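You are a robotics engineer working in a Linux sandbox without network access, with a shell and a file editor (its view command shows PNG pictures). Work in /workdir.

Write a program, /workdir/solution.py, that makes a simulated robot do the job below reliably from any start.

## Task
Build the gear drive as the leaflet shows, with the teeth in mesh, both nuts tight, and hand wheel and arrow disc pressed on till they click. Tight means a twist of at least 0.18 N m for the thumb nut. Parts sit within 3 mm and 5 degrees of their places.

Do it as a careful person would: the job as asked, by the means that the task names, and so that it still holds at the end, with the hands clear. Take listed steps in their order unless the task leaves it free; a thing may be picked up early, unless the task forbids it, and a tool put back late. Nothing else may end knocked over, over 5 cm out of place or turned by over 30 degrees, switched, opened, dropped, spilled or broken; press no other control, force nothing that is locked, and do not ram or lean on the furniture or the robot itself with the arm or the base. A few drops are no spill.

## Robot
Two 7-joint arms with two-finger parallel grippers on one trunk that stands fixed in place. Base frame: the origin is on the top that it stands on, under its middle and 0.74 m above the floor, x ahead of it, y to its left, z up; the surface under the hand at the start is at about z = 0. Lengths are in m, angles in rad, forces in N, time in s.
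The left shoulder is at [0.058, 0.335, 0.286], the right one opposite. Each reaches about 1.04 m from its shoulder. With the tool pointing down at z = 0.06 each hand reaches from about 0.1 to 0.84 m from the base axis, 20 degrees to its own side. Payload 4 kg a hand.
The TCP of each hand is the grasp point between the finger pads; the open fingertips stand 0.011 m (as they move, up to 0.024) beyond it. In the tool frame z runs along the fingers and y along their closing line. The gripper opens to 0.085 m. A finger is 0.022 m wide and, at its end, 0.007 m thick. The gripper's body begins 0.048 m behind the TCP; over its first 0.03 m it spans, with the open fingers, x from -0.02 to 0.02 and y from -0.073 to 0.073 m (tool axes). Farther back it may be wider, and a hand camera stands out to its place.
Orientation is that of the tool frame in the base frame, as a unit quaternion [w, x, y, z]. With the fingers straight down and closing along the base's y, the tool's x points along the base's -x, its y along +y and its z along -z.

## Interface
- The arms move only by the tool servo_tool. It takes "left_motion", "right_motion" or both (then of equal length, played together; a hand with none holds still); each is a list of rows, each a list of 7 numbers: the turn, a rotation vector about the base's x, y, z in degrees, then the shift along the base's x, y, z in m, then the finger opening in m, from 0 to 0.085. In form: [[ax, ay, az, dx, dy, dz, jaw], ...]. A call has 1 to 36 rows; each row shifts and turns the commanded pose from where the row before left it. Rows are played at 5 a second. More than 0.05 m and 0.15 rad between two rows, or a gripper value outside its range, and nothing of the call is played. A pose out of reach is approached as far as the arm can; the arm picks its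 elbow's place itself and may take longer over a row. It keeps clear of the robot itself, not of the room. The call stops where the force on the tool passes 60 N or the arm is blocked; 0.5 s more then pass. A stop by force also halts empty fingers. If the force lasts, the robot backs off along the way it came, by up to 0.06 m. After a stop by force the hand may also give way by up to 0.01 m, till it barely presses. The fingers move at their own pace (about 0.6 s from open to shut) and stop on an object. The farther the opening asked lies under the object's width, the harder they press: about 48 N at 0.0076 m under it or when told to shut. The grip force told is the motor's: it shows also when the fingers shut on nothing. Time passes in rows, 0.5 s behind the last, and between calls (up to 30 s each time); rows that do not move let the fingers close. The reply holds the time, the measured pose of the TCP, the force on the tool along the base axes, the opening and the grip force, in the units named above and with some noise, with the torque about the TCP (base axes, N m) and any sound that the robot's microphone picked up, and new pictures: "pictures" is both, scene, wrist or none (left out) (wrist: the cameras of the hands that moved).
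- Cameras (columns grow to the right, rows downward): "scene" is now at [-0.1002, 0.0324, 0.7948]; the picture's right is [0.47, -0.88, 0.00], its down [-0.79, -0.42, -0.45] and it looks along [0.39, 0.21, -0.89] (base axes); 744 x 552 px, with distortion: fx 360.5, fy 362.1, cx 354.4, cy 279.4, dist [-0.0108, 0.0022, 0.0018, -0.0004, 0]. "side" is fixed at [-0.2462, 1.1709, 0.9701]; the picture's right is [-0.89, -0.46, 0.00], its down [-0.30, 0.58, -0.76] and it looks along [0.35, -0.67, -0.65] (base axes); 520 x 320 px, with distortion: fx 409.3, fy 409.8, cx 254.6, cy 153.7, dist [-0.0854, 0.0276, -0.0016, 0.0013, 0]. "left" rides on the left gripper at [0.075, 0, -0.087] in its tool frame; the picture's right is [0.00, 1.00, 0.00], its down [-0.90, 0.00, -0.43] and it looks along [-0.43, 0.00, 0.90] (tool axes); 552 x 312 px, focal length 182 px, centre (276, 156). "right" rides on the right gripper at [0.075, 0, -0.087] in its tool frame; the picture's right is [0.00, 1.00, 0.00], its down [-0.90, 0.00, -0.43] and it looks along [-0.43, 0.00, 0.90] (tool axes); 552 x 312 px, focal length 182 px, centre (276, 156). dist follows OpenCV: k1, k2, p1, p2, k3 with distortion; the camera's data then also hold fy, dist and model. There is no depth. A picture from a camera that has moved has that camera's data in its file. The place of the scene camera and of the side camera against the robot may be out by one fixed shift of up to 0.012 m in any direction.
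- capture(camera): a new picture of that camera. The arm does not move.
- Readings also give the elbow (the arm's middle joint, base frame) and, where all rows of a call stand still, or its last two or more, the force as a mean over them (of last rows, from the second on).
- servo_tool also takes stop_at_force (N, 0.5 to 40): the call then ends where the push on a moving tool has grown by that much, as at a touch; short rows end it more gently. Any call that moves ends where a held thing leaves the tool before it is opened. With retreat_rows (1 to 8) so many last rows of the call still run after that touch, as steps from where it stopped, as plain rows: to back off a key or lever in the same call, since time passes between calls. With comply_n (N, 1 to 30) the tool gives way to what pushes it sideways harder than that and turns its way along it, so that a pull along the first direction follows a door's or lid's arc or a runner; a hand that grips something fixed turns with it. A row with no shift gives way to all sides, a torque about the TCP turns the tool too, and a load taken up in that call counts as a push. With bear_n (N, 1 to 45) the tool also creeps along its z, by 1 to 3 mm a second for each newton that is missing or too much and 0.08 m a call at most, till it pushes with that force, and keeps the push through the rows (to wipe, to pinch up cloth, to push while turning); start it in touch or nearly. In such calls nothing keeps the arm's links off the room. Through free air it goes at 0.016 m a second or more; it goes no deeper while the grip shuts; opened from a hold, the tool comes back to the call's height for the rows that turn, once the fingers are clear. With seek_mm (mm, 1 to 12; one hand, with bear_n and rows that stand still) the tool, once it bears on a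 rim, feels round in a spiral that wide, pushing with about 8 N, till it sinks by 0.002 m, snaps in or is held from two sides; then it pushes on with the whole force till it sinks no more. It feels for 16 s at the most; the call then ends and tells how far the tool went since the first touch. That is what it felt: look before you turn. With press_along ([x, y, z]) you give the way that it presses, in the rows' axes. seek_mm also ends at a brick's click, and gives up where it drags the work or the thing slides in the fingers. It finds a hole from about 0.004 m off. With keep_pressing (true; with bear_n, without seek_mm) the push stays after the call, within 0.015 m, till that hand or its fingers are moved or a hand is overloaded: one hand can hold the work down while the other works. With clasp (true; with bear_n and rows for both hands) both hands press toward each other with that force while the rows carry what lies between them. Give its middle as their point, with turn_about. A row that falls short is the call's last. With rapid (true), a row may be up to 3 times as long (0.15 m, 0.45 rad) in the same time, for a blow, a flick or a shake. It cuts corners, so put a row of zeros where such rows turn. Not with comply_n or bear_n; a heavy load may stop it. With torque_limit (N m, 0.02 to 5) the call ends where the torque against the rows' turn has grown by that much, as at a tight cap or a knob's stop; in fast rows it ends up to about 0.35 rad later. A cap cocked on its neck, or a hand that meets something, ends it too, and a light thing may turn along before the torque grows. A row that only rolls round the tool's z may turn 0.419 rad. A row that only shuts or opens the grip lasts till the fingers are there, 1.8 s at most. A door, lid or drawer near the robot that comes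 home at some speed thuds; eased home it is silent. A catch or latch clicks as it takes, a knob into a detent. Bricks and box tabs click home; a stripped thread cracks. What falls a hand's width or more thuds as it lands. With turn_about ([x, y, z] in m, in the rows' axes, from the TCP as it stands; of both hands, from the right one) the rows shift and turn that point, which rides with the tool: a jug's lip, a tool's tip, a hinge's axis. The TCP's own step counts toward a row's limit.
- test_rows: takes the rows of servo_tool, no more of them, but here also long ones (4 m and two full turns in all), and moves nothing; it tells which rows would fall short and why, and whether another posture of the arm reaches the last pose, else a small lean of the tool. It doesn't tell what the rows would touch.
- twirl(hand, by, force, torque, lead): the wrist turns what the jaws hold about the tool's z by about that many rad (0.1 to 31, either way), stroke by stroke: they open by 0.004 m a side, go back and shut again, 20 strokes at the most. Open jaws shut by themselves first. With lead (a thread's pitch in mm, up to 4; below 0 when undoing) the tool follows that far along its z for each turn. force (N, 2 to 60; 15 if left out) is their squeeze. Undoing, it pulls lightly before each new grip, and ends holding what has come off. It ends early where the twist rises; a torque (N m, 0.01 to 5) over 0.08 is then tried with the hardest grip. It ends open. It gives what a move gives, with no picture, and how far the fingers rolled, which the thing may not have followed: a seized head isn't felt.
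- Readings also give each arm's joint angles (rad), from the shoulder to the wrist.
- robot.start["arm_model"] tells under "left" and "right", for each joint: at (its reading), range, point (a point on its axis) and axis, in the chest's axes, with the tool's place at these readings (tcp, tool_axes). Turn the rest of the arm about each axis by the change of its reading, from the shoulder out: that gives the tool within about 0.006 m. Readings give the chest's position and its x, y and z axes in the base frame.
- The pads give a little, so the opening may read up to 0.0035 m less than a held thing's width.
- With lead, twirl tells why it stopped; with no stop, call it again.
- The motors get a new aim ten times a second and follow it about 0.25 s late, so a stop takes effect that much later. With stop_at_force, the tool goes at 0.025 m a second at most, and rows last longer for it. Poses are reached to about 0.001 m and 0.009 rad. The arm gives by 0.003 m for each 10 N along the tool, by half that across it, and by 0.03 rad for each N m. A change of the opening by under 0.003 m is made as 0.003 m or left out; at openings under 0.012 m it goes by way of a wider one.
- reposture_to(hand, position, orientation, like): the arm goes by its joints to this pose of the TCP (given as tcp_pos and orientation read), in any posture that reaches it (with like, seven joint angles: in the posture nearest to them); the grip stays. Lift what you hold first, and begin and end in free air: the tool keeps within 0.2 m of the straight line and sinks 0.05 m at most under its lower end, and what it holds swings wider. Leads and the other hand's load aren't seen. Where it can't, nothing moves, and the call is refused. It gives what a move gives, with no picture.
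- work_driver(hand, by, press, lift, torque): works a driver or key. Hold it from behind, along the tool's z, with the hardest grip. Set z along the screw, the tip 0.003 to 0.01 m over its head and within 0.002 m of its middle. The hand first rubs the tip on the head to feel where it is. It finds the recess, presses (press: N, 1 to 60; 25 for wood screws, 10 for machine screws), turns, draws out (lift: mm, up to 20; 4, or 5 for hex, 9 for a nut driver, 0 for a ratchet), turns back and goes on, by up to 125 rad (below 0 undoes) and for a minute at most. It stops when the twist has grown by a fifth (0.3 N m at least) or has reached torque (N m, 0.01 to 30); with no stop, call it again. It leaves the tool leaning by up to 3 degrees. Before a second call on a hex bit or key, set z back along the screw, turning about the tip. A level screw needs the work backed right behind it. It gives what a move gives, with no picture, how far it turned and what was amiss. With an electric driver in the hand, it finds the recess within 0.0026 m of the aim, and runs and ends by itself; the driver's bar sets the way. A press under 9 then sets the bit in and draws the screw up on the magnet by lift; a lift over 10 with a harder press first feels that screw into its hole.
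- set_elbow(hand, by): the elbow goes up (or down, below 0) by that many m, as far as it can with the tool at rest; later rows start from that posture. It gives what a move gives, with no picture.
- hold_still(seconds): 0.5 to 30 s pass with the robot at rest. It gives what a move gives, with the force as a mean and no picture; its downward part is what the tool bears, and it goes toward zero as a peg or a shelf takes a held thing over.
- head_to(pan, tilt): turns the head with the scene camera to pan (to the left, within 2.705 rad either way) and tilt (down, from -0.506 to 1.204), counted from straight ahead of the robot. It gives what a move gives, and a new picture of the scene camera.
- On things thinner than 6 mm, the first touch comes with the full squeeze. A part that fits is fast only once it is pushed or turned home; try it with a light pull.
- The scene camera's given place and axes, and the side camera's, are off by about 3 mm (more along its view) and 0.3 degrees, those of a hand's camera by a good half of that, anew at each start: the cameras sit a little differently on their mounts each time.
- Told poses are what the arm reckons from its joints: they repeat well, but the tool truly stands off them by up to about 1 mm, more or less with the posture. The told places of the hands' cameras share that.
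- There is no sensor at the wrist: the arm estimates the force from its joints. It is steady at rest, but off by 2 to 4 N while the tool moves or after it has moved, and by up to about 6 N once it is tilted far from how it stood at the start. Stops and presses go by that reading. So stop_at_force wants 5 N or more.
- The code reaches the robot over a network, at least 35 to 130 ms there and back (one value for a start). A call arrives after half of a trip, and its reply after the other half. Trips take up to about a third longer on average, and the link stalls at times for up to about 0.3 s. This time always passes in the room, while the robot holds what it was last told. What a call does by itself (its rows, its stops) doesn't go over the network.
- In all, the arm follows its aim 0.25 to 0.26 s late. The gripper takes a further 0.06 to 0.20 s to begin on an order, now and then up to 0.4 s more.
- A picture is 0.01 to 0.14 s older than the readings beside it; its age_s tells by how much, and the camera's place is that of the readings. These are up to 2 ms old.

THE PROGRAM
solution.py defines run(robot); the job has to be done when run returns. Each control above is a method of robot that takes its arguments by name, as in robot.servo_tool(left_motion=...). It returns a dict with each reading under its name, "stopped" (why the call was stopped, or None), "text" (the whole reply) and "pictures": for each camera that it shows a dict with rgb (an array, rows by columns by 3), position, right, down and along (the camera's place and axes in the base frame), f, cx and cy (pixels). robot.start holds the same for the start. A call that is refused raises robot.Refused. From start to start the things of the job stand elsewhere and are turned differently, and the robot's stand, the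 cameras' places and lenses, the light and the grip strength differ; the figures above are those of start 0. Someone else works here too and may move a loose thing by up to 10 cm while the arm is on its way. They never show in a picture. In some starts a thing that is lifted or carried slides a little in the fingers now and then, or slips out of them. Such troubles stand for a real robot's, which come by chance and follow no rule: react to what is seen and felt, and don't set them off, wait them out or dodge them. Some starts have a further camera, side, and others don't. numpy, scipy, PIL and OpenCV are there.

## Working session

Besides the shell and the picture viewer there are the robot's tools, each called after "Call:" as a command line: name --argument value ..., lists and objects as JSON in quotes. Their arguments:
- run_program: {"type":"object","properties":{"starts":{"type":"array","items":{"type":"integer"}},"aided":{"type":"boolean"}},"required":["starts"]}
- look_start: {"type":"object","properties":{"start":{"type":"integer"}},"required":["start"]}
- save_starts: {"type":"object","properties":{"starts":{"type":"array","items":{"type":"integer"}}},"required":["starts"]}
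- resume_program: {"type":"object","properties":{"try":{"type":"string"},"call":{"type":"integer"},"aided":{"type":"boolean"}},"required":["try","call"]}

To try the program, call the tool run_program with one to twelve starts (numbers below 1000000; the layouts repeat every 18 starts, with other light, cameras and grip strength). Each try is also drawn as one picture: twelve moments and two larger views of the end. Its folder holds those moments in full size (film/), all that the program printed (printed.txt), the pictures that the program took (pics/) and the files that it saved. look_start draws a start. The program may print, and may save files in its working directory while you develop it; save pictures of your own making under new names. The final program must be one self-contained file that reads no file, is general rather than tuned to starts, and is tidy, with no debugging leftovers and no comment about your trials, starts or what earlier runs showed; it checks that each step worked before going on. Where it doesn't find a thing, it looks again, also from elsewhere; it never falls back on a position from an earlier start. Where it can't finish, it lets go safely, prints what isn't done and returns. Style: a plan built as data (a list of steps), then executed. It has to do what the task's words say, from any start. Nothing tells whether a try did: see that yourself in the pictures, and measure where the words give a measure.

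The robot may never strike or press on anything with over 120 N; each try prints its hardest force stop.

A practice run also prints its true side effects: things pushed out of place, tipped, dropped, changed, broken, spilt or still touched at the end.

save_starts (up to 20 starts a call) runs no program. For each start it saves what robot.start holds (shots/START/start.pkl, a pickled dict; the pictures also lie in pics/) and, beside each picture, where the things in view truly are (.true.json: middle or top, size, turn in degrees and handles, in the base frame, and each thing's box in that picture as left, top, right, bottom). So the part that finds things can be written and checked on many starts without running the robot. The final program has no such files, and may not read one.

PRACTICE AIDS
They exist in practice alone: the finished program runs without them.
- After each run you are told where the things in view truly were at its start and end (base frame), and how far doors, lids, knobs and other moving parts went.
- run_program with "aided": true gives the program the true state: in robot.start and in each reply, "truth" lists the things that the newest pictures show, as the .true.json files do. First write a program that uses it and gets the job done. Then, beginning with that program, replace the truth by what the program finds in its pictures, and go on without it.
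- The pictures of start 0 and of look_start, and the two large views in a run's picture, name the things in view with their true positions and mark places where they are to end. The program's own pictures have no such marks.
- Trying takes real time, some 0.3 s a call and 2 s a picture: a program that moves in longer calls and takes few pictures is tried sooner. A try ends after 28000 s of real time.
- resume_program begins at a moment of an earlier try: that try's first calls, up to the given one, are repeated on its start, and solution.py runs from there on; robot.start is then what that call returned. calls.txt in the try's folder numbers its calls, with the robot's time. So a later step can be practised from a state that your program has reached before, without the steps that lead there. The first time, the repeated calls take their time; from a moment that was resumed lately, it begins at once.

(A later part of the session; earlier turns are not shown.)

```bash
cd /workdir && ls && ls dev dev/src && wc -l dev/src/* && cat dev/build.py
```

```text
dev
log.txt
pics
runs
shots
solution.py
start0
tab.py
tmp
dev:
base.py
build.py
ed.py
fing.py
instr.py
layouts.pkl
mont.py
rv.py
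show.py
sm.sh
src
synth.py
tr.py
track.py
u.py

dev/src:
10_head.py
20_plan.py
30_vision.py
35_arm.py
40_job.py
  230 dev/src/10_head.py
   47 dev/src/20_plan.py
  319 dev/src/30_vision.py
  297 dev/src/35_arm.py
  638 dev/src/40_job.py
 1531 total
import sys,glob
src=''.join(open(f).read() for f in sorted(glob.glob('/workdir/dev/src/*.py')))
if 'final' in sys.argv: src=''.join(l for l in src.splitlines(True) if not l.rstrip().endswith('#DEV'))
else: src+=open('/workdir/dev/instr.py').read()+''.join(open(a).read() for a in sys.argv[1:])
open('/workdir/solution.py','w').write(src); compile(src,'solution.py','exec'); print(len(src.splitlines()),'lines')
```

```bash
cd /workdir && cat dev/src/10_head.py dev/src/20_plan.py
```

```text
"""Builds the gear drive of the leaflet: PLAN lists the steps and Job carries them out.

Lengths are in metres and angles in radians, except in the tables of the kit (millimetres).
A frame is a 4 x 4 matrix. A tool pose is (x, y, z, yaw, tilt): the fingers close across the
heading `yaw` and point down, swung toward that heading by `tilt`.
"""
import itertools
from contextlib import suppress
from dataclasses import dataclass

import cv2
import numpy as np
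from scipy.spatial.transform import Rotation

MM = 0.001
DEG = np.pi / 180
TURN = 2 * np.pi


class Setback(Exception):
    """An attempt at a step did not work; the step may be tried again."""


class OutOfReach(Setback):
    """The arm has no way to any of the poses that would do."""


# ---------------------------------------------------------------- geometry

def wrap(angle, period=TURN):
    return (angle + period / 2) % period - period / 2


def length(vectors):
    return np.linalg.norm(vectors, axis=-1)


def unit(vectors):
    return vectors / (length(vectors)[..., None] + 1e-12)


def frame(x=0.0, y=0.0, z=0.0, yaw=0.0, pitch=0.0):
    """The frame at a point, turned about z and then about its own y. Takes arrays too."""
    x, y, z, yaw, pitch = np.broadcast_arrays(x, y, z, yaw, pitch)
    cy, sy, cp, sp, o = np.cos(yaw), np.sin(yaw), np.cos(pitch), np.sin(pitch), 0.0 * x
    cells = [cy * cp, -sy, cy * sp, x, sy * cp, cy, sy * sp, y, -sp, o, cp, z, o, o, o, o + 1]
    return np.stack(cells, -1).reshape(x.shape + (4, 4))


def nudge(values):
    """The frame shifted by the first three values and turned by the rotation vector after them."""
    moved = frame(*values[:3])
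    moved[:3, :3] = Rotation.from_rotvec(values[3:6]).as_matrix()
    return moved


def between(start, end, shares):
    """Frames on the straight way from one frame to another."""
    gap = within(start, end)
    values = np.r_[gap[:3, 3], Rotation.from_matrix(gap[:3, :3]).as_rotvec()]
    return np.array([start @ nudge(share * values) for share in shares])


def apart(one, other):
    """The distance and the angle between two frames."""
    gap = within(one, other)
    return np.array([length(gap[:3, 3]), Rotation.from_matrix(gap[:3, :3]).magnitude()])


def carry(frames, points):
    """Points given in a frame (or in each of many), told in the frame outside."""
    turned = np.asarray(points, float) @ np.swapaxes(frames[..., :3, :3], -1, -2)
    return turned + (frames[:3, 3] if frames.ndim == 2 else frames[..., None, :3, 3])


def within(outer, inner):
    """The frame `inner` as seen from the frame `outer`."""
    return np.linalg.inv(outer) @ inner


def yaw_of(place):
    return np.arctan2(place[1, 0] - place[0, 1], place[0, 0] + place[1, 1])


def combinations(*choices):
    """Every way to choose one of each, as one array for each choice."""
    return np.array(list(itertools.product(*choices)), float).T


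def lean_of(place):
    return np.arccos(np.clip(place[2, 2], -1, 1))


# ---------------------------------------------------------------- the kit

class Prism:
    """An upright prism over an outline; a clockwise outline is a hole, a flat one a marking."""

    def __init__(self, outline, low, high, radius=0.0):
        self.outline = np.array(outline, float) * MM
        self.low, self.high, self.radius = low * MM, high * MM, radius * MM
        self.solid = high > low and cv2.contourArea(np.float32(outline), True) > 0

    def samples(self):
        """Points along the outline and the normals there, away from the material."""
        points, normals = [], []
        for a, b in zip(self.outline, np.roll(self.outline, -1, 0)):
            count = max(1, round(np.sqrt(length(b - a) / MM) * 3 - 3))
            for share in (np.arange(count) + 1) / (count + 1):
                points.append(a + share * (b - a))
                normals.append(unit(np.array([b[1] - a[1], a[0] - b[0]])))
        return np.array(points), np.array(normals)


def cylinder(radius, low, high, x=0.0, way=1):
    angles = way * np.linspace(0, TURN, 4 * round(4 + radius / 2), endpoint=False)
    return Prism(np.c_[x + radius * np.cos(angles), radius * np.sin(angles)], low, high, radius)


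def hole(radius, low, high, x=0.0):
    return cylinder(radius, low, high, x, way=-1)


def box(x0, x1, y0, y1, low, high):
    return Prism([(x0, y0), (x1, y0), (x1, y1), (x0, y1)], low, high)


def toothed(teeth, low, high):
    """A gear wheel. On its x axis the small one has a tooth and the large one a gap."""
    flank = [(-3.0, 1.9), (0.0, 1.6), (2.2, 0.6)]
    tooth = np.array([1.25 * teeth + r - 1j * w for r, w in flank]
                     + [1.25 * teeth + r + 1j * w for r, w in flank[::-1]])
    angles = (np.arange(teeth) + (0.5 if teeth == LARGE else 0)) * TURN / teeth
    outline = (np.exp(1j * angles)[:, None] * tooth).ravel()
    return Prism(np.c_[outline.real, outline.imag], low, high)


class Shape:
    """A part made of prisms, its origin in the middle of its foot."""

    CELL, BEVEL = 0.25 * MM, 0.6 * MM

    def __init__(self, name, colour, prisms, width=0, tips=(0, 0), symmetry=0):
        self.name, self.colour, self.prisms = name, colour, prisms
        self.width = width * MM                # where the fingers take it
        self.tips = np.array(tips) * MM        # lowest and highest place for the fingertips
        self.symmetry = symmetry * DEG         # the turn after which it looks alike; 0 if round
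        self.height = max(prism.high for prism in prisms)
        self.radius = max(length(prism.outline).max() for prism in prisms)
        self.relief = np.zeros((2 * int(self.radius / self.CELL) + 9,) * 2, np.float32)
        rims = []
        for prism in prisms:
            cells = np.int32(np.round(prism.outline / self.CELL)) + len(self.relief) // 2
            cv2.fillPoly(self.relief, [cells], prism.high if prism.solid else prism.low)
            points, normals = prism.samples()
            one = np.ones(len(points))
            for z, other in sorted({(prism.low, prism.high), (prism.high, prism.low)}):
                inset = np.sign(other - z) * self.BEVEL if prism.solid and prism.radius else 0
                rims.append(np.c_[points, (z + inset) * one, normals, 0 * one, (other - z) * one])
        self.rims = np.vstack(rims)

    def contains(self, points):
        cells = np.round(points[..., :2] / self.CELL).astype(int) + len(self.relief) // 2
        cells = cells.clip(0, len(self.relief) - 1)
        return (points[..., 2] > 0) & (points[..., 2] < self.relief[cells[..., 1], cells[..., 0]])

    def edges(self, eye, focal):
        """The edge points that a camera at `eye` can make out, and the edges' directions there."""
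        points, normals, wall = self.rims[:, :3], self.rims[:, 3:6], self.rims[:, 6]
        facing = (unit(eye - points) * normals).sum(1)
        wall_pixels = np.abs(wall) * facing * focal / length(eye - points)
        keep = np.where(wall > 0, facing > 0, (wall_pixels <= 0) | (wall_pixels > 3.5))
        points, normals = points[keep], normals[keep]
        ways = np.cross([0, 0, 1], normals)
        for prism in self.prisms:
            centre = prism.outline.mean(0)
            away = eye[:2] - centre
            if prism.solid and prism.radius and length(away) > prism.radius + 0.2 * abs(eye[2]):
                heights = np.arange(prism.low + 1.5 * MM, prism.high - MM, 2 * MM)
                for side in (-1, 1):
                    angle = np.arctan2(away[1], away[0]) + side * np.arccos(prism.radius / length(away))
                    out = np.tile([np.cos(angle), np.sin(angle), 0], (len(heights), 1))
                    points = np.vstack([points, np.c_[centre + prism.radius * out[:, :2], heights]])
                    normals = np.vstack([normals, out])
                    ways = np.vstack([ways, 0 * out + [0, 0, 1]])
        steps = np.arange(1, 60, 1.5)[:, None, None] * MM
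        hidden = self.contains(points + 0.5 * MM * normals + steps * unit(eye - points)).any(0)
        return points[~hidden], ways[~hidden]

    def faces(self, place):
        """The faces of the part standing at `place`: together they cover its silhouette."""
        for prism in self.prisms:
            if prism.solid:
                one = np.ones(len(prism.outline))
                low, high = (carry(place, np.c_[prism.outline, z * one]) for z in (prism.low, prism.high))
                yield np.stack([low, high])
                yield np.stack([low, high, np.roll(high, 1, 0), np.roll(low, 1, 0)], 1)


TRAY, RIM = 5 * MM, 13 * MM                        # heights of a tray's floor and of its rim
SMALL, LARGE = 12, 20                              # numbers of teeth
SHAFTS = {-60: 35.5, -20: 52, 20: 52, 60: 45.5}    # place along the bed: height
POSTS = (-110, 110)
LEAFLET, LEAN = (0.19, 0.21, 0.265), 30 * DEG      # its depth, half width and height; how it leans back

PINS = Shape("shafts and posts", "grey", [cylinder(2.8, 12, top, x) for x, top in SHAFTS.items()]
             + [cylinder(8, 10, 43, x) for x in POSTS] + [cylinder(2.8, 43, 61, x) for x in POSTS])
BED = Shape("bed", "grey", [box(-129.5, 129.5, -44.6, 44.6, 0, 9.5)]
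            + [box(x - 23.5, x + 23.5, -29.7, -24.8, 10, 10) for x in (-60, 60)]
            + [cylinder(8, 10, 12, x) for x in SHAFTS] + PINS.prisms)
SHORT = Shape("short spacer", "white", [cylinder(9, 0, 10), hole(3.1, 0, 10)], 18, (1.5, 7.5))
TALL = Shape("tall spacer", "black", [cylinder(8.8, 0.3, 19.7), hole(3.1, 0, 20)], 18, (4, 14))
RED = Shape("red pinion", "red", [toothed(SMALL, 0, 9), cylinder(7.5, 9, 40), cylinder(4.5, 40, 49)],
            15, (17, 25), 30)
YELLOW, GREEN = (Shape(colour + " double gear", colour,
                       [toothed(LARGE, 0, 9), toothed(SMALL, 9, 19), hole(3.3, 0, 19)], 54, (1.5, 4), 90)
                 for colour in ("yellow", "green"))
BLUE = Shape("blue gear", "blue", [toothed(LARGE, 0, 9), cylinder(7.5, 9, 20), cylinder(4.5, 20, 29)],
             54, (1.5, 4), 18)
BAR = Shape("bridge bar", "white", [box(-123, 123, -13, 13, 0, 6)]
            + [hole(3.65, 0, 6, x) for x in (-110, -20, 20, 110)]
            + [hole(8, 0, 6, x) for x in (-60, 60)], 26, (-0.5, 1), 180)
NUT = Shape("thumb nut", "black", [cylinder(13, 4, 14.6), hole(3.1, 0, 15)], 26, (4, 10))
WHEEL = Shape("hand wheel", "orange", [cylinder(24, 0, 12), hole(4.7, 0, 12), cylinder(4, 12, 30, 17)],
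              48, (2, 7), 360)
DISC = Shape("arrow disc", "black",
             [cylinder(20.9, 0.6, 11.2), hole(4.7, 0, 11.7), Prism([(-6.5, 6), (6.5, 6), (0, 20)], 12.1, 12.1)],
             42, (2, 7), 360)


# ---------------------------------------------------------------- the plan

@dataclass(frozen=True)
class Step:
    action: str             # the method of Job that does it
    part: Shape
    x: float                # the part's place along the bed, from TURN to SLOW
    z: float                # the height of its foot afterwards
    entry: float = 61       # the height of the tip of what it slides onto
    meshes: Shape = None    # the gear whose teeth it meets

    def seat(self, spin=0.0):
        """The part's frame in the bed's."""
        return frame(self.x * MM, 0, self.z * MM, spin)

    @property
    def mounting(self):
        """The step that puts this step's part on."""
        return next(step for step in PLAN if (step.part, step.x) == (self.part, self.x))

    def __str__(self):
        return f"{self.action} the {self.part.name} at {self.x:+} mm"


PLAN = [
    Step("mount", SHORT, 20, 12, SHAFTS[20]),
    Step("mount", TALL, 60, 12, SHAFTS[60]),
    Step("mount", RED, -60, 12, SHAFTS[-60]),
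    Step("mount", YELLOW, -20, 12, SHAFTS[-20], meshes=RED),
    Step("mount", SHORT, -20, 31, SHAFTS[-20]),
    Step("mount", GREEN, 20, 22, SHAFTS[20], meshes=YELLOW),
    Step("mount", BLUE, 60, 32, SHAFTS[60], meshes=GREEN),
    Step("mount", BAR, 0, 43),
    Step("mount", NUT, -110, 55),
    Step("tighten", NUT, -110, 49),
    Step("mount", NUT, 110, 55),
    Step("tighten", NUT, 110, 49),
    Step("mount", WHEEL, -60, 53.3),
    Step("press", WHEEL, -60, 52),
    Step("mount", DISC, 60, 53.3),
    Step("press", DISC, 60, 52),
]
PITCH = 1 * MM      # of the studs' thread
TIGHT = 0.27        # N m, half as much again as is asked
ATTEMPTS = 8        # at each step
```

```bash
cd /workdir && cat dev/src/30_vision.py
```

```text
# ---------------------------------------------------------------- seeing

# Hues as log(red / green) and log(blue / green), both counted from those of the wooden top.
# Some colours have a second, paler hue that they take on in bright light.
HUES = {"wood": [(0.03, -0.04)], "grey": [(-0.2, 0.27)], "tray": [(-0.49, 0.29)], "cloth": [(-0.95, 0.32)],
        "blue": [(-0.71, 0.84)], "green": [(-0.95, -0.3), (-0.6, -0.05)], "red": [(0.85, 0.16), (0.5, 0.15)],
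        "yellow": [(0, -1.1), (-0.15, -0.35)], "orange": [(0.45, -0.6), (0.17, -0.3)]}


def wood_tone(tones):
    """The tone of the wooden top: the warmest one that fills a good part of the picture."""
    warmth = np.where((tones[:, 0] > 0.05) & (tones[:, 2] > 4), tones[:, 0] - tones[:, 1], 0)
    levels = np.arange(1.2, 0.2, -0.02)
    shares = np.array([np.mean(np.abs(warmth - level) < 0.04) for level in levels])
    level = levels[np.argmax(shares >= min(0.07, shares.max()))]
    return np.median(tones[np.abs(warmth - level) <= max(0.1, np.abs(warmth - level).min())], 0)


def classify(rgb):
    """The log brightness of each pixel, and for each colour the pixels that show it."""
    light = np.log(rgb + 10)
    tone = np.dstack([light[..., 0] - light[..., 1], light[..., 2] - light[..., 1], light.mean(2)])
    tone -= wood_tone(tone[::3, ::3].reshape(-1, 3))
    nearest = np.argmin([np.min([length(tone[..., :2] - hue) for hue in hues], 0) for hues in HUES.values()], 0)
    colours = {name: nearest == index for index, name in enumerate(HUES)}
    ground = np.float32(colours["wood"] | colours["tray"])
    lit = cv2.blur(ground * (tone[..., 2] + 0.3 * colours["tray"]), (41, 41))
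    shade = tone[..., 2] - lit / (cv2.blur(ground, (41, 41)) + 0.02)
    neutral = cv2.dilate(cv2.erode(np.uint8(colours["grey"]), np.ones((3, 3))), np.ones((7, 7))) > 0
    colours.update(white=(neutral & (shade > 0.15)) | (colours["grey"] & (shade > 0.05)),
                   black=neutral & (shade < -0.35 - 0.25 * colours["tray"]),
                   grey=colours["grey"] & (shade < 0.3))
    return tone[..., 2], colours


class Patch:
    """A square grid of cells, level, round a point."""

    def __init__(self, centre, reach, cell):
        self.centre, self.cell, self.half = np.array(centre[:2], float), cell, int(round(reach / cell))
        steps = np.arange(-self.half, self.half + 1) * cell
        self.xy = np.stack(np.meshgrid(steps, steps), -1) + self.centre

    def cells(self, points):
        return (points[..., :2] - self.centre) / self.cell + self.half

    def read(self, layer, points):
        cells = np.round(self.cells(points)).astype(int).clip(0, 2 * self.half)
        return layer[cells[..., 1], cells[..., 0]]

    def grow(self, mask, by):
        """The mask widened by a length, or narrowed if that is below 0."""
        if by < 0:
            return ~self.grow(~mask, -by)
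        return self.distance(mask) <= by + 1e-6

    def distance(self, mask):
        return cv2.distanceTransform(np.uint8(~mask), cv2.DIST_L2, 5) * self.cell


def paint(size, shape, place, project):
    """The mask that a part covers under a projection."""
    fine = np.zeros((5 * size[0], 5 * size[1]), np.uint8)
    for faces in shape.faces(place):
        for face in np.int32(np.round(5 * project(faces).clip(-2000, 4000))):
            cv2.fillPoly(fine, [face], 1)
    return fine[::5, ::5] > 0


def camera_frame(picture):
    camera = np.eye(4)
    camera[:3] = np.transpose([picture[key] for key in ("right", "down", "along", "position")])
    return camera


class View:
    """A picture with its camera, and the colour that each pixel shows."""

    def __init__(self, picture, correction=np.eye(4)):
        self.camera = camera_frame(picture) @ correction
        self.eye = self.camera[:3, 3]
        self.focal = np.array([picture["f"], picture.get("fy", picture["f"])])
        self.centre = np.array([picture["cx"], picture["cy"]]) - 0.5
        self.dist = picture.get("dist", np.zeros(5))
        self.rgb = cv2.GaussianBlur(np.float32(picture["rgb"]), (0, 0), 0.6)
        self.hidden = np.zeros(self.rgb.shape[:2], bool)
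        self.light, self.colours = classify(self.rgb)

    def shows(self, *names):
        return np.any([self.colours[name] for name in names], 0) & ~self.hidden

    def field(self):
        """The middle of what the picture shows of the table, and how far round it to search."""
        return ((0.3, 0.0), 0.7) if self.eye[2] > 0.6 else (self.eye[:2], self.eye[2])

    def project(self, points):
        local = (points - self.eye) @ self.camera[:3, :3]
        x, y = np.moveaxis(local[..., :2] / np.maximum(local[..., 2:], 0.01), -1, 0).clip(-4, 4)
        k1, k2, p1, p2, k3 = self.dist
        r2 = x * x + y * y
        radial = 1 + r2 * (k1 + r2 * (k2 + r2 * k3))
        bent = [x * radial + 2 * p1 * x * y + p2 * (r2 + 2 * x * x),
                y * radial + 2 * p2 * x * y + p1 * (r2 + 2 * y * y)]
        return np.stack(bent, -1) * self.focal + self.centre

    def read(self, layer, points):
        """A layer of the picture at a table of points; 0 outside the picture."""
        return cv2.remap(np.float32(layer), np.float32(self.project(points)), None, cv2.INTER_LINEAR)

    def flatten(self, layer, patch, z):
        """A layer of the picture laid on the level plane at height z."""
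        return self.read(layer, np.dstack([patch.xy, np.full(patch.xy.shape[:2], z)]))

    def shadow(self, shape, place, patch, z):
        """What a part covers of the level plane at height z."""
        def onto_plane(points):
            rays = points - self.eye
            return patch.cells(self.eye + rays * (z - self.eye[2]) / rays[..., 2:])
        return paint(patch.xy.shape, shape, place, onto_plane)

    def covered(self, things):
        """The pixels that the gripper or any of the (shape, place) pairs hide, with a margin."""
        mask = self.hidden.copy()
        mask[[0, -1]] = mask[:, [0, -1]] = True
        for shape, place in things:
            mask |= paint(mask.shape, shape, place, self.project)
        return cv2.dilate(np.uint8(mask), np.ones((5, 5), np.uint8)) > 0

    def colour_share(self, shape, place):
        """How much of a part's silhouette shows its colour."""
        body = paint(self.hidden.shape, shape, place, self.project) & ~self.hidden
        return self.colours[shape.colour][body].sum() / (body.sum() + 1)

    def nearest_edges(self, pixels, normals, reach):
        """How far along each normal the picture has an edge, in pixels, and how plain it is (0 to 1)."""
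        steps = np.arange(-reach - 0.75, reach + 0.8, 0.25)
        lines = np.float32(pixels[:, None] + steps[:, None] * normals[:, None])
        profile = cv2.remap(self.rgb, lines, None, cv2.INTER_CUBIC, borderMode=cv2.BORDER_REPLICATE)
        slope = length(profile[:, 4:] - profile[:, :-4])
        before, here, after, steps = slope[:, :-2], slope[:, 1:-1], slope[:, 2:], steps[3:-3]
        peaks = np.where((here >= before) & (here > after), here, 0)
        best = np.arange(len(pixels)), np.argmax(peaks * np.exp(-(steps / reach) ** 2), 1)
        bend = np.maximum(2 * here[best] - before[best] - after[best], 1e-6)
        offsets = steps[best[1]] + 0.125 * np.clip((after[best] - before[best]) / bend, -1, 1)
        return offsets, np.clip((peaks[best] - 3) / 20, 0, 1)


def align(shape, views, places, freedom, others=(), reaches=(4, 3, 2, 1.5)):
    """Finds the values at which the shape's edges lie on those of the pictures.

    `places(values)` gives its frame in each view, `freedom` the likely size of each value and
    `others` the things that may hide it. Returns the values and the share of the edges seen.
    """
    freedom = np.array(freedom, float)
    values, each = 0 * freedom, np.eye(len(freedom))
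    open_pixels = [np.float32(~view.covered(others)) for view in views]
    for reach in reaches:
        found = []
        tried = zip(*(places((values + change) * freedom) for change in [0, *(0.001 * each)]))
        for view, is_open, (place, *nudged) in zip(views, open_pixels, tried):
            points, ways = shape.edges(carry(np.linalg.inv(place), view.eye), view.focal[0])
            seen = view.read(is_open, carry(place, points)[None])[0] > 0.9
            if seen.sum() < 6:
                continue
            pixels = view.project(carry(place, points[seen]))
            along = view.project(carry(place, points[seen] + 1e-4 * ways[seen])) - pixels
            normals = unit(along)[:, ::-1] * [1, -1]
            rates = ((view.project(carry(np.array(nudged), points[seen])) - pixels) * normals).sum(2)
            found.append(np.column_stack([*(rates / 0.001), *view.nearest_edges(pixels, normals, reach)]))
        if not found:
            return 0 * freedom, 0.0
        found = np.vstack(found)
        rates, offsets, plain, step = found[:, :-2], found[:, -2], found[:, -1], 0 * values
        for tolerance in np.geomspace(reach / 2, 0.4, 5):
            weighted = rates.T * plain / (1 + ((offsets - rates @ step) / tolerance) ** 2)
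            step = np.linalg.solve(weighted @ rates + each, weighted @ offsets - values)
        values += step
    return values * freedom, float(np.mean(plain * np.exp(-((offsets - rates @ step) / 0.7) ** 2)))


def fit(shape, views, start, freedom, others=(), reaches=(4, 3, 2, 1.5)):
    """The shape's frame near `start`, and the share of its edges that the views show there."""
    values, share = align(shape, views, lambda v: [start @ nudge(v)] * len(views), freedom, others, reaches)
    return start @ nudge(values), share


LEVEL = (5 * MM, 5 * MM, 0, 0, 0, 0.2)
ABOUT_LEVEL = (5 * MM, 5 * MM, 0.8 * MM, 0, 0, 0.2)
UPRIGHT = (5 * MM, 5 * MM, 5 * MM, 0, 0, 0.2)
ANYHOW = (5 * MM, 5 * MM, 5 * MM, 0.2, 0.2, 0.2)
IN_HAND = (0.6 * MM, 0.6 * MM, 0.4 * MM, 0, 0, 0.1)
ON_AXIS = (0.4 * MM, 0.4 * MM, 2 * MM, 0, 0, 0.07)


def fit_any_spin(shape, views, start, freedom, others=()):
    """The best fit of a part whose turn about its own axis is not known."""
    step = 20 * DEG if shape.symmetry > np.pi else 4.5 * DEG
    spins = [0] if shape in (BAR, BED) else np.arange(0, max(shape.symmetry, step), step)
    return max((fit(shape, views, start @ frame(yaw=spin), freedom, others) for spin in spins),
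               key=lambda result: result[1])


def resting_place(shape, views, start, level):
    """A loose part's frame: flat on the surface at `level`, unless the views show otherwise."""
    middle = frame(z=shape.prisms[0].high / 2)
    centre, eye = (start @ middle)[:3, 3], views[0].eye
    centre = eye + (centre - eye) * (level + middle[2, 3] - eye[2]) / (centre[2] - eye[2])
    flat, flat_share = fit(shape, views, frame(*centre[:2], level, yaw_of(start)), ABOUT_LEVEL)
    tipped = [flat @ middle @ frame(yaw=yaw, pitch=20 * DEG) @ frame(yaw=-yaw) @ np.linalg.inv(middle)
              for yaw in YAWS[::4]]
    place, share = max((fit(shape, views, each, ANYHOW) for each in [start, flat, *tipped]), key=lambda r: r[1])
    log("   resting", f"level {level} flat {flat_share:.2f} free {share:.2f} lean {lean_of(place) / DEG:.1f}", (place - flat)[:3, 3] / MM)  #DEV
    differs = (lean_of(place) > 6 * DEG or abs(place[2, 3] - level) > 3 * MM) and place[2, 3] > -1.5 * MM
    return place if len(views) > 1 and differs and share > flat_share + 0.08 else flat


def label_contrast(view, bed):
    """How much redder the line by the word TURN shows than that by SLOW."""
    lines = [[(side * x, -27.2, 10) for x in range(40, 81, 2)] for side in (-1, 1)]
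    colours = np.log(view.read(view.rgb, carry(bed, np.array(lines) * MM)) + 10)
    turn, slow = (colours[..., 0] - colours[..., 2]).mean(1)
    return turn - slow


def find_leaflet(view):
    """The frame at the middle of the leaflet's foot, with x pointing behind it."""
    ground = view.shows("wood", "tray")
    printed = view.shows("white") & (cv2.blur(np.abs(cv2.Laplacian(view.light, -1)), (21, 21)) > 0.02)
    face = [(z * np.tan(LEAN), y, z) for z in (0.08, 0.14, 0.2) for y in np.linspace(-0.16, 0.16, 5)]

    def border(out):
        sides = [(z * np.tan(LEAN), side * (LEAFLET[1] + out), z) for side in (-1, 1) for z in np.linspace(0.01, 0.08, 5)]
        return sides + [(-out, y, 0) for y in np.linspace(-0.18, 0.18, 10)]

    def share(layer, points):
        found = view.read(cv2.blur(np.float32(layer), (5, 5)), carry(places, points).reshape(41 * 41, -1, 3))
        return found.reshape(len(places), -1).mean(1)

    best = np.array([0.45, 0, 0])
    for gap, spans in ((0.025, [0.3, 0.7, 1.2]), (0.008, [0.03, 0.04, 0.1])):
        x, y, yaw = choices = combinations(*np.linspace(best - spans, best + spans, 41).T)
        places = frame(x, y, 0, yaw)
        index = np.argmax(share(ground, border(gap)) - share(ground, border(-gap)) + share(printed, face))
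        best = choices[:, index]
    log("   leaflet", best[:2] / MM, best[2] / DEG)  #DEV
    return places[index]


def spot(view, shape, centre, reach, z=TRAY / 2):
    """Where a part seems to stand, within reach of a point: a list of (likeness, frame).

    The likeness is how much more the part's colour shows inside its outline than round it.
    """
    long = shape in (BAR, BED)
    plane, cell = z + shape.prisms[0].high, (3 if long else 1 + view.eye[2]) * MM
    near = Patch(centre, shape.radius + shape.height + 0.01, cell)
    patch = Patch(centre, reach + near.half * cell, cell)
    own, seen, ground, grey = (view.flatten(view.shows(*colours), patch, plane)
                               for colours in ([shape.colour], view.colours, ["wood", "tray"], ["grey"]))

    def share(layer, mask):
        return cv2.filter2D(layer, -1, np.float32(mask) / mask.sum(), borderType=cv2.BORDER_CONSTANT)

    def likeness(yaw):
        body = view.shadow(shape, frame(*centre[:2], z, yaw), near, plane)
        edge, ring = near.grow(body, 5 * MM) & ~body, near.grow(body, 11 * MM) & ~near.grow(body, 5 * MM)
        inside = share(own, body) / np.maximum(share(seen, body), 0.7)
        contrast = inside - share(own, ring) - 0.6 * np.maximum(share(own, edge) - 0.2, 0)
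        return contrast * np.minimum(1, share(1.3 * ground + 0.6 * grey, ring))

    yaws = np.arange(0, np.pi, 2 * DEG) if long else [0.0]
    scores = np.array([likeness(yaw) for yaw in yaws])
    best, found = scores.max(0), []
    while best.max() > 0.3:
        peak = np.unravel_index(best.argmax(), best.shape)
        if np.abs(patch.xy[peak] - patch.centre).max() <= reach + 3 * MM:
            found.append((float(best[peak]), frame(*patch.xy[peak], z, yaws[scores[:, peak[0], peak[1]].argmax()])))
        best[length(patch.xy - patch.xy[peak]) < 1.5 * shape.radius] = 0
    return found


def scan(view, shape, centre, reach):
    """Like spot, best first, but tile by tile, since a tall part's outline changes across a picture."""
    count = 1 if shape in (BAR, BED) else int(np.ceil(reach / (0.15 * view.eye[2])))
    steps = (2 * np.arange(count) + 1 - count) * reach / count
    levels = {BED: [0], BAR: [0, RIM]}.get(shape, [TRAY / 2])
    found = [hit for *shift, z in itertools.product(steps, steps, levels)
             for hit in spot(view, shape, np.add(centre[:2], shift), reach / count, z)]
    return sorted(found, key=lambda hit: -hit[0])


def surroundings(view, shape, place):
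    """What the fingers could meet round a part, as points: plain things, and specks that may be pegs.

    Also tells the height of the surface under it.
    """
    patch = Patch(place[:2, 3], 0.085, MM)
    wood, tray, seen = (view.flatten(view.shows(*colours), patch, RIM) > 0.5
                        for colours in (["wood"], ["tray"], view.colours))
    wood |= view.flatten(view.shows("wood"), patch, 3 * MM) > 0.5
    seen = patch.grow(seen, -3 * MM)
    own = patch.grow(view.shadow(shape, place, patch, RIM), 2 * MM)
    things = patch.grow(patch.grow(seen & ~wood & ~tray & ~own, -1.5 * MM), 1.5 * MM)
    inside = np.zeros(tray.shape, np.uint8)
    core = cv2.findNonZero(np.uint8(patch.grow(tray, -3 * MM)))
    if core is not None:
        cv2.fillConvexPoly(inside, cv2.convexHull(core), 1)
    inside = patch.grow(inside > 0, 3 * MM) & ~patch.grow(patch.grow(wood, -2 * MM), 2 * MM)
    rim = inside & patch.grow(seen & ~inside, 5 * MM) & patch.grow(tray, 4 * MM)
    light = view.flatten(view.light, patch, TRAY)
    specks = np.abs(light - cv2.medianBlur(cv2.medianBlur(light, 5), 5)) > 0.07
    specks &= patch.grow(tray, -8 * MM) & ~own
    points = np.dstack([patch.xy, np.where(things, 0.03, RIM)])
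    sparse = np.indices(tray.shape).sum(0) % 4 == 0
    beside = patch.grow(own, 5 * MM) & ~own
    level = place[2, 3] if shape is BAR else TRAY * (tray[beside].sum() > wood[beside].sum())
    return points[(things | rim) & sparse], points[specks], level
```

```bash
cd /workdir && cat dev/src/35_arm.py
```

```text
# ---------------------------------------------------------------- the hand

DOWN = np.diag([-1.0, 1.0, -1.0, 1.0])
OPEN = 0.085
TRAVEL = 0.135          # height of the TCP on its way from place to place
AMPLE = 0.035           # distance to keep from the leaflet
YAWS = np.arange(0, TURN, 18 * DEG)

# Balls (x, y, z, radius) round the hand and the wrist, in the tool's frame.
HAND = np.array([(0.08, 0, -0.104, 0.02), (-0.036, 0, -0.105, 0.022), (0, 0, -0.09, 0.04),
                 (0, 0, -0.15, 0.047), (0, 0, -0.21, 0.047), (0, 0, -0.31, 0.055),
                 (0.055, 0.03, -0.15, 0.018), (0.055, -0.03, -0.15, 0.018),
                 (0, 0.045, -0.04, 0.028), (0, -0.045, -0.04, 0.028),
                 (0, 0.022, 0.008, 0.016), (0, -0.022, 0.008, 0.016)])
# Rods (end, end, radius) round the trunk and the arms' columns.
STAND = [((0, 0, 0), (0, 0, 0.05), 0.05), ((-0.08, 0, 0.1), (0.052, 0, 0.1), 0.033),
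         ((0, 0, 0.11), (-0.12, 0, 0.78), 0.025),
         ((0.06, 0.33, 0), (0.06, 0.33, 0.29), 0.05), ((0.06, -0.33, 0), (0.06, -0.33, 0.29), 0.05)]


def tool_frame(poses):
    x, y, z, yaw, tilt = np.moveaxis(np.asarray(poses, float), -1, 0)
    return frame(x, y, z, yaw, -tilt) @ DOWN


def pose_of(tool):
    yaw, tilt = np.arctan2(-tool[..., 0, 1], tool[..., 1, 1]), np.arctan2(-tool[..., 2, 0], -tool[..., 2, 2])
    return np.concatenate([tool[..., :3, 3], np.stack([yaw, tilt], -1)], -1)


def poses_that_put(points, targets, yaws, tilts):
    """The tool poses that bring points of the tool's frame to the targets."""
    poses = np.stack(np.broadcast_arrays(0.0, 0.0, 0.0, yaws, tilts), -1)
    poses[:, :3] = targets - (tool_frame(poses)[:, :3, :3] @ np.asarray(points)[..., None])[..., 0]
    return poses


def fingertip(width):
    """How far the fingertips stand beyond the TCP at an opening."""
    return np.sqrt(0.0571 ** 2 - (width / 2 - 0.0049) ** 2) - 0.0327


def gripper_blocks(width):
    """The corners of the pads, the links and the palm, in the tool's frame."""
    tip, y = fingertip(width) / MM, width / 2 / MM
    pad = [(11, y + 1, tip), (11, y + 8, tip), (11, y + 1, tip - 38), (11, y + 16, tip - 30)]
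    link = [(13.5, y + 6, tip - 38), (8, y + 29, tip - 36), (19.5, y + 3, tip - 46), (19.5, 8, -80), (8, 75, -75)]
    palm = [(14, 0, -48), (14, 40, -48), (40, 0, -80), (40, 40, -80)]
    return [np.vstack([np.multiply(block, (front, side, 1)) for front in (-1, 1)]) * MM
            for block in (pad, link, palm) for side in (-1, 1)]


def crowding(poses, points, shut, opened):
    """How much the gripper, at any opening between the two, is hemmed in by the points.

    It is 0 with room to spare, 1 at a touch and up to 9 where they are well in its way.
    """
    room = np.ones(len(poses))
    for index, tool in enumerate(tool_frame(poses) if len(points) else []):
        x, y, z = carry(np.linalg.inv(tool), points).T
        back = (fingertip(shut) - z) / MM
        deep = np.where((x > 0) & (back > 100), 100, np.interp(back, [30, 45, 80, 100], [11, 20, 20, 55]))
        wide = opened / 2 + np.interp(back, [0, 12, 30, 36, 50], [7.5, 9, 16, 30, 73 - opened / 2 / MM]) * MM
        inner = np.where(back < 60, shut / 2 - np.abs(y), -1)
        room[index] = np.max([np.abs(x) - deep * MM, np.abs(y) - wide, inner, -2.5 * back * MM], 0).min()
    return np.clip(1 - room / (4 * MM), 0, 3) ** 2


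def ways_to_take(part, place):
    """Tool poses that have the part between the pads, their tilt against it, and their cost."""
    yaws, slides = ([0, np.pi], np.arange(-45, 46, 15)) if part is BAR else (YAWS, [0, -3, 3, -6, 6])
    yaw, tilt, slide, rise = combinations(yaw_of(place) + yaws, np.arange(-60, 46, 15) * DEG, slides, [0, 0.3, 0.6, 1])
    axis = place[:3, 2]
    ahead, aside = axis[0] * np.cos(yaw) + axis[1] * np.sin(yaw), axis[1] * np.cos(yaw) - axis[0] * np.sin(yaw)
    edge = np.clip(tilt / (30 * DEG), -1, 1) * 7 + slide
    corner = (11 - edge * np.sign(tilt)) * np.sin(np.abs(tilt)) * MM
    height = np.interp(rise, [0, 1], part.tips) + corner
    poses = poses_that_put(np.c_[edge * MM, 0 * edge, 0 * edge + fingertip(part.width)],
                           place[:3, 3] + np.outer(height, axis), yaw, tilt + np.arctan2(-ahead, axis[2]))
    cost = np.abs(tilt) / (30 * DEG) + (slide / max(slides)) ** 2 + 1.2 * rise ** 2 + np.abs(aside) / (8 * DEG)
    sound = (tilt == 0) | ((np.abs(edge) <= 7) & (height < part.prisms[0].high - 3 * MM) & (part is not BAR))
    return poses[sound], tilt[sound], cost[sound]


# ---------------------------------------------------------------- the arms

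class Arm:
    """One arm: what it can reach, how it moves and what its camera sees."""

    UPPER, FORE, WRIST = 0.4208, 0.3143, 0.3095

    def __init__(self, robot, name, side, sounds):
        self.robot, self.name, self.side, self.sounds = robot, name, side, sounds
        self.shoulder = np.array([0.06, 0.33 * side, 0.286])
        self.reading = robot.start
        self.aim, self.jaw = self.tool, OPEN
        self.mount = within(self.tool, camera_frame(robot.start["pictures"][name]))
        self.correction = np.eye(4)     # from the camera's told place to its true one
        self.bed = None                 # the bed's frame as this arm has measured it
        self.load, self.grip = None, None     # the part in the fingers, and its frame in the tool's

    @property
    def tool(self):
        tool = frame(*self.reading[self.name + "_tcp_pos"])
        tool[:3, :3] = Rotation.from_quat(np.roll(self.reading[self.name + "_orientation"], -1)).as_matrix()
        return tool

    @property
    def width(self):
        return self.reading[self.name + "_width"]

    @property
    def joints(self):
        return self.reading[self.name + "_joint angles"]

    @property
    def twist(self):
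        return self.reading[self.name + "_wrist_torque"][2]

    @property
    def foot(self):
        """The height of the load's foot."""
        return (self.tool @ self.grip)[2, 3]

    @property
    def tips(self):
        """The height of the fingertips' lowest corner."""
        return carry(self.tool, [(x, 0, fingertip(self.width)) for x in (-0.011, 0.011)])[:, 2].min()

    def poses_to_stand(self, points, spins):
        """The tool poses that have the load upright at the points, turned by the spins."""
        tilt = np.arctan2(-self.grip[0, 2], -self.grip[2, 2])
        turned = yaw_of(tool_frame([0, 0, 0, 0, tilt]) @ self.grip)
        return poses_that_put(self.grip[:3, 3], points, np.asarray(spins) - turned, tilt)

    def balls(self):
        """Balls round the hand and what it holds, in the tool's frame."""
        if self.load is not BAR:
            return HAND
        along = carry(self.grip, np.outer(np.linspace(-0.11, 0.11, 11), [1, 0, 0]))
        return np.vstack([HAND, np.c_[along, np.full(len(along), 0.014)]])

    def postures(self, poses, spare=1.0):
        """Which of the poses lie within the joints' ranges; the centres and radii of balls round the arm."""
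        tools = tool_frame(poses)
        wrist = tools[:, :3, 3] - self.WRIST * tools[:, :3, 2] - self.shoulder
        span, azimuth = length(wrist), np.arctan2(wrist[:, 1], wrist[:, 0])
        upper, fore = self.UPPER, self.FORE
        lift = (np.arccos(wrist[:, 2] / span)
                - np.arccos(np.clip((upper ** 2 - fore ** 2 + span ** 2) / (2 * upper * span), -1, 1)))
        bend = np.arccos(np.clip((span ** 2 - upper ** 2 - fore ** 2) / (2 * upper * fore), -1, 1))
        forearm = frame(yaw=azimuth, pitch=lift + bend)
        hand = within(forearm, tools)
        swing, flex = np.arctan2(hand[:, 1, 2], hand[:, 0, 2]), np.arccos(hand[:, 2, 2].clip(-1, 1))
        roll = np.arctan2(-hand[:, 2, 1], hand[:, 2, 0])
        able = ((span > 0.255 + 0.01 * spare) & (span < 0.725 - 0.008 * spare) & (flex > 0.08)
                & (flex < 2.0 - 0.1 * spare) & (np.abs(swing) < 2.0) & (np.abs(roll) < 3.0 - 0.2 * spare))
        balls = self.balls()
        arm = (wrist + self.shoulder)[:, None] - forearm[:, None, :3, 2] * np.c_[[0.1, 0.2, 0.3]]
        return able, np.concatenate([carry(tools, balls[:, :3]), arm], 1), np.r_[balls[:, 3], [0.055] * 3]

    def reaches(self, poses, spare=1.0):
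        """Which of the poses the arm can take up, clear of the robot itself."""
        able, centres, radii = self.postures(poses, spare)
        other_arm = (self.shoulder * [1, -1, 1], self.shoulder * [1, -1, 2.5], 0.075)
        for start, end, radius in [*STAND, other_arm]:
            rod = np.subtract(end, start)
            nearest = start + np.clip((centres - start) @ rod / (rod @ rod), 0, 1)[..., None] * rod
            able &= (length(centres - nearest) - radii).min(1) > radius + (5 + 5 * spare) * MM
        return able

    def rows(self, frames):
        path = np.array([self.aim, *frames])
        turns = Rotation.from_matrix(path[1:, :3, :3] @ np.swapaxes(path[:-1, :3, :3], 1, 2))
        shifts = np.diff(path[:, :3, 3].round(4), axis=0)     # the robot counts in tenths of a millimetre
        rows = np.c_[turns.as_rotvec() / DEG, shifts, np.full(len(frames), self.jaw)]
        return {self.name + "_motion": rows.tolist()}

    def can_follow(self, frames):
        """Asks the robot whether it could lead the tool through the frames."""
        few = np.unique(np.linspace(0, len(frames) - 1, 36).round().astype(int))
        text = self.robot.test_rows(**self.rows(frames[few]))["text"]
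        if "every row is in reach" not in text: log("   test_rows:", pose_of(frames[-1]), text[:300])  #DEV
        return "every row is in reach" in text

    def play(self, frames, **options):
        """Leads the tool through the frames, one a row. Returns why it stopped early, if it did."""
        for first in range(0, len(frames), 36):
            chunk = frames[first:first + 36]
            self.reading = self.robot.servo_tool(**self.rows(chunk), **options)
            self.sounds.add(str(self.reading.get("heard")))
            self.aim = chunk[-1]
            trace(self, chunk, options)  #DEV
            if self.reading["stopped"] or "bear_n" in options:
                self.aim = self.tool
                return self.reading["stopped"]
        return None

    def line(self, goal, stride=0.04):
        count = max(1, int(np.ceil((apart(self.aim, goal) / [stride, 0.14]).max())))
        return between(self.aim, goal, np.arange(1, count + 1) / count)

    def glide(self, frames):
        """Moves through free air and comes to rest."""
        stopped = self.play([*frames, frames[-1]])
        if stopped:
            raise Setback(f"the {self.name} arm was stopped on its way ({stopped})")
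        off = (apart(self.aim, self.tool) / [1.5 * MM, 1 * DEG]).max()
        self.aim = between(self.aim, self.tool, [1 if off > 1 else 0.4])[0]
        if off > 8:
            raise OutOfReach(f"the {self.name} arm fell short of its aim")

    def lower(self, by, force):
        """Goes down gently. Tells whether it met something before the end."""
        return bool(self.play(self.line(frame(z=-by) @ self.aim, 3 * MM), stop_at_force=force))

    def rise(self):
        """Goes straight up to the height for travel, or as far as the arm can."""
        if self.aim[2, 3] < TRAVEL - 5 * MM:
            with suppress(OutOfReach):
                self.glide(self.line(frame(z=TRAVEL - self.aim[2, 3]) @ self.aim, 0.025))

    def set_jaw(self, opening):
        self.jaw = float(np.clip(opening, 0, OPEN))
        self.play([self.aim])

    def let_go(self):
        part, self.load = self.load, None
        self.set_jaw(part.width + 10 * MM)

    def raise_elbow(self):
        self.reading = self.robot.set_elbow(hand=self.name, by=0.2)
        self.aim = self.tool

    def unwind(self, pose):
        """Goes to a parking pose by the joints, to end with none of them wound up."""
        turn = np.roll(Rotation.from_matrix(tool_frame(pose)[:3, :3]).as_quat(), 1)
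        like = [self.side * float(wrap(np.pi - pose[3])), 0.25, 0, 1.6, 0, 1.3, 0]
        self.reading = self.robot.reposture_to(hand=self.name, position=pose[:3].tolist(),
                                               orientation=turn.tolist(), like=like)
        self.aim = self.tool

    def swing(self, start, end):
        """The poses on the way between two places, each (azimuth, radius, z, yaw, tilt).

        Azimuth and radius are those of the wrist, from the shoulder.
        """
        def poses(count):
            azimuth, radius, z, yaw, tilt = np.linspace(start, end, count + 1).T
            xy = (complex(*self.shoulder[:2]) + radius * np.exp(1j * azimuth)
                  + self.WRIST * np.sin(tilt) * np.exp(1j * yaw))
            return np.c_[xy.real, xy.imag, z, yaw, tilt]

        steps = np.diff(poses(10), axis=0)
        return poses(int(10 * max(length(steps[:, :3]).max() / 0.04, length(steps[0, 3:]) / 0.13) + 0.95))[1:]

    def routes(self, goal):
        """Ways to a pose, as lists of poses: the plain swing first, then ever wider detours."""
        poses = np.array([pose_of(self.aim), goal])
        x, y, _ = (carry(tool_frame(poses), [[0, 0, -self.WRIST]])[:, 0] - self.shoulder).T
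        azimuth = np.arctan2(y, x)
        start, last = np.c_[azimuth, np.hypot(x, y), poses[:, 2], azimuth + (poses[:, 3] - azimuth) % TURN, poses[:, 4]]
        dice = np.random.default_rng(0)
        for width in np.linspace(0, 1, 1000) ** 0.25:
            end = last - [0, 0, 0, np.copysign(TURN, last[3] - start[3]) * (dice.random() < width - 0.6), 0]
            up, over = (np.r_[place[:2], max(place[2], TRAVEL), place[3:]] for place in (start, end))
            bends = up + np.sort(dice.random((2, 1)), 0) * (over - up)
            bends[:, 1:4] += width * dice.uniform([-0.25, 0, -0.6], [0.2, 0.25, 0.6], (2, 3))
            bends[:, 4] *= 1 - width * dice.random(2)
            up[:2] += width * dice.uniform(-1, 1, 2) * [0.1, 0.04]
            corners = [start, up, *bends, over, end] if width else [start, up, over, end]
            yield np.vstack([*(self.swing(a, b) for a, b in itertools.pairwise(corners)), goal])

    def travel(self, goal, is_clear, onward=()):
        """Goes to a pose, if there is a way there and on through the onward frames."""
        sound = (route for route in self.routes(goal)
                 if self.reaches(route[min(2, len(route) - 1):], 0).all() and is_clear(self, route))
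        for route in itertools.islice(sound, 0, 30, 5):
            if self.can_follow(np.array([*tool_frame(route), *onward])):
                self.glide([*self.line(tool_frame(route[0])), *tool_frame(route[1:])])
                return True
        log("   no route", self.name, pose_of(self.aim), goal)  #DEV
        return False

    def look(self):
        """A picture from this hand, with the gripper masked, and the tool's frame as it was taken."""
        picture = self.robot.capture(camera=self.name)["pictures"][self.name]
        view = View(picture, self.correction)
        view.tool = camera_frame(picture) @ np.linalg.inv(self.mount)
        mask = np.zeros(view.hidden.shape, np.uint8)
        for block in gripper_blocks(self.width):
            cv2.fillConvexPoly(mask, cv2.convexHull(np.int32(view.project(carry(view.tool, block)).round())), 1)
        view.hidden = mask > 0
        keep(self, picture, view)  #DEV
        return view
```

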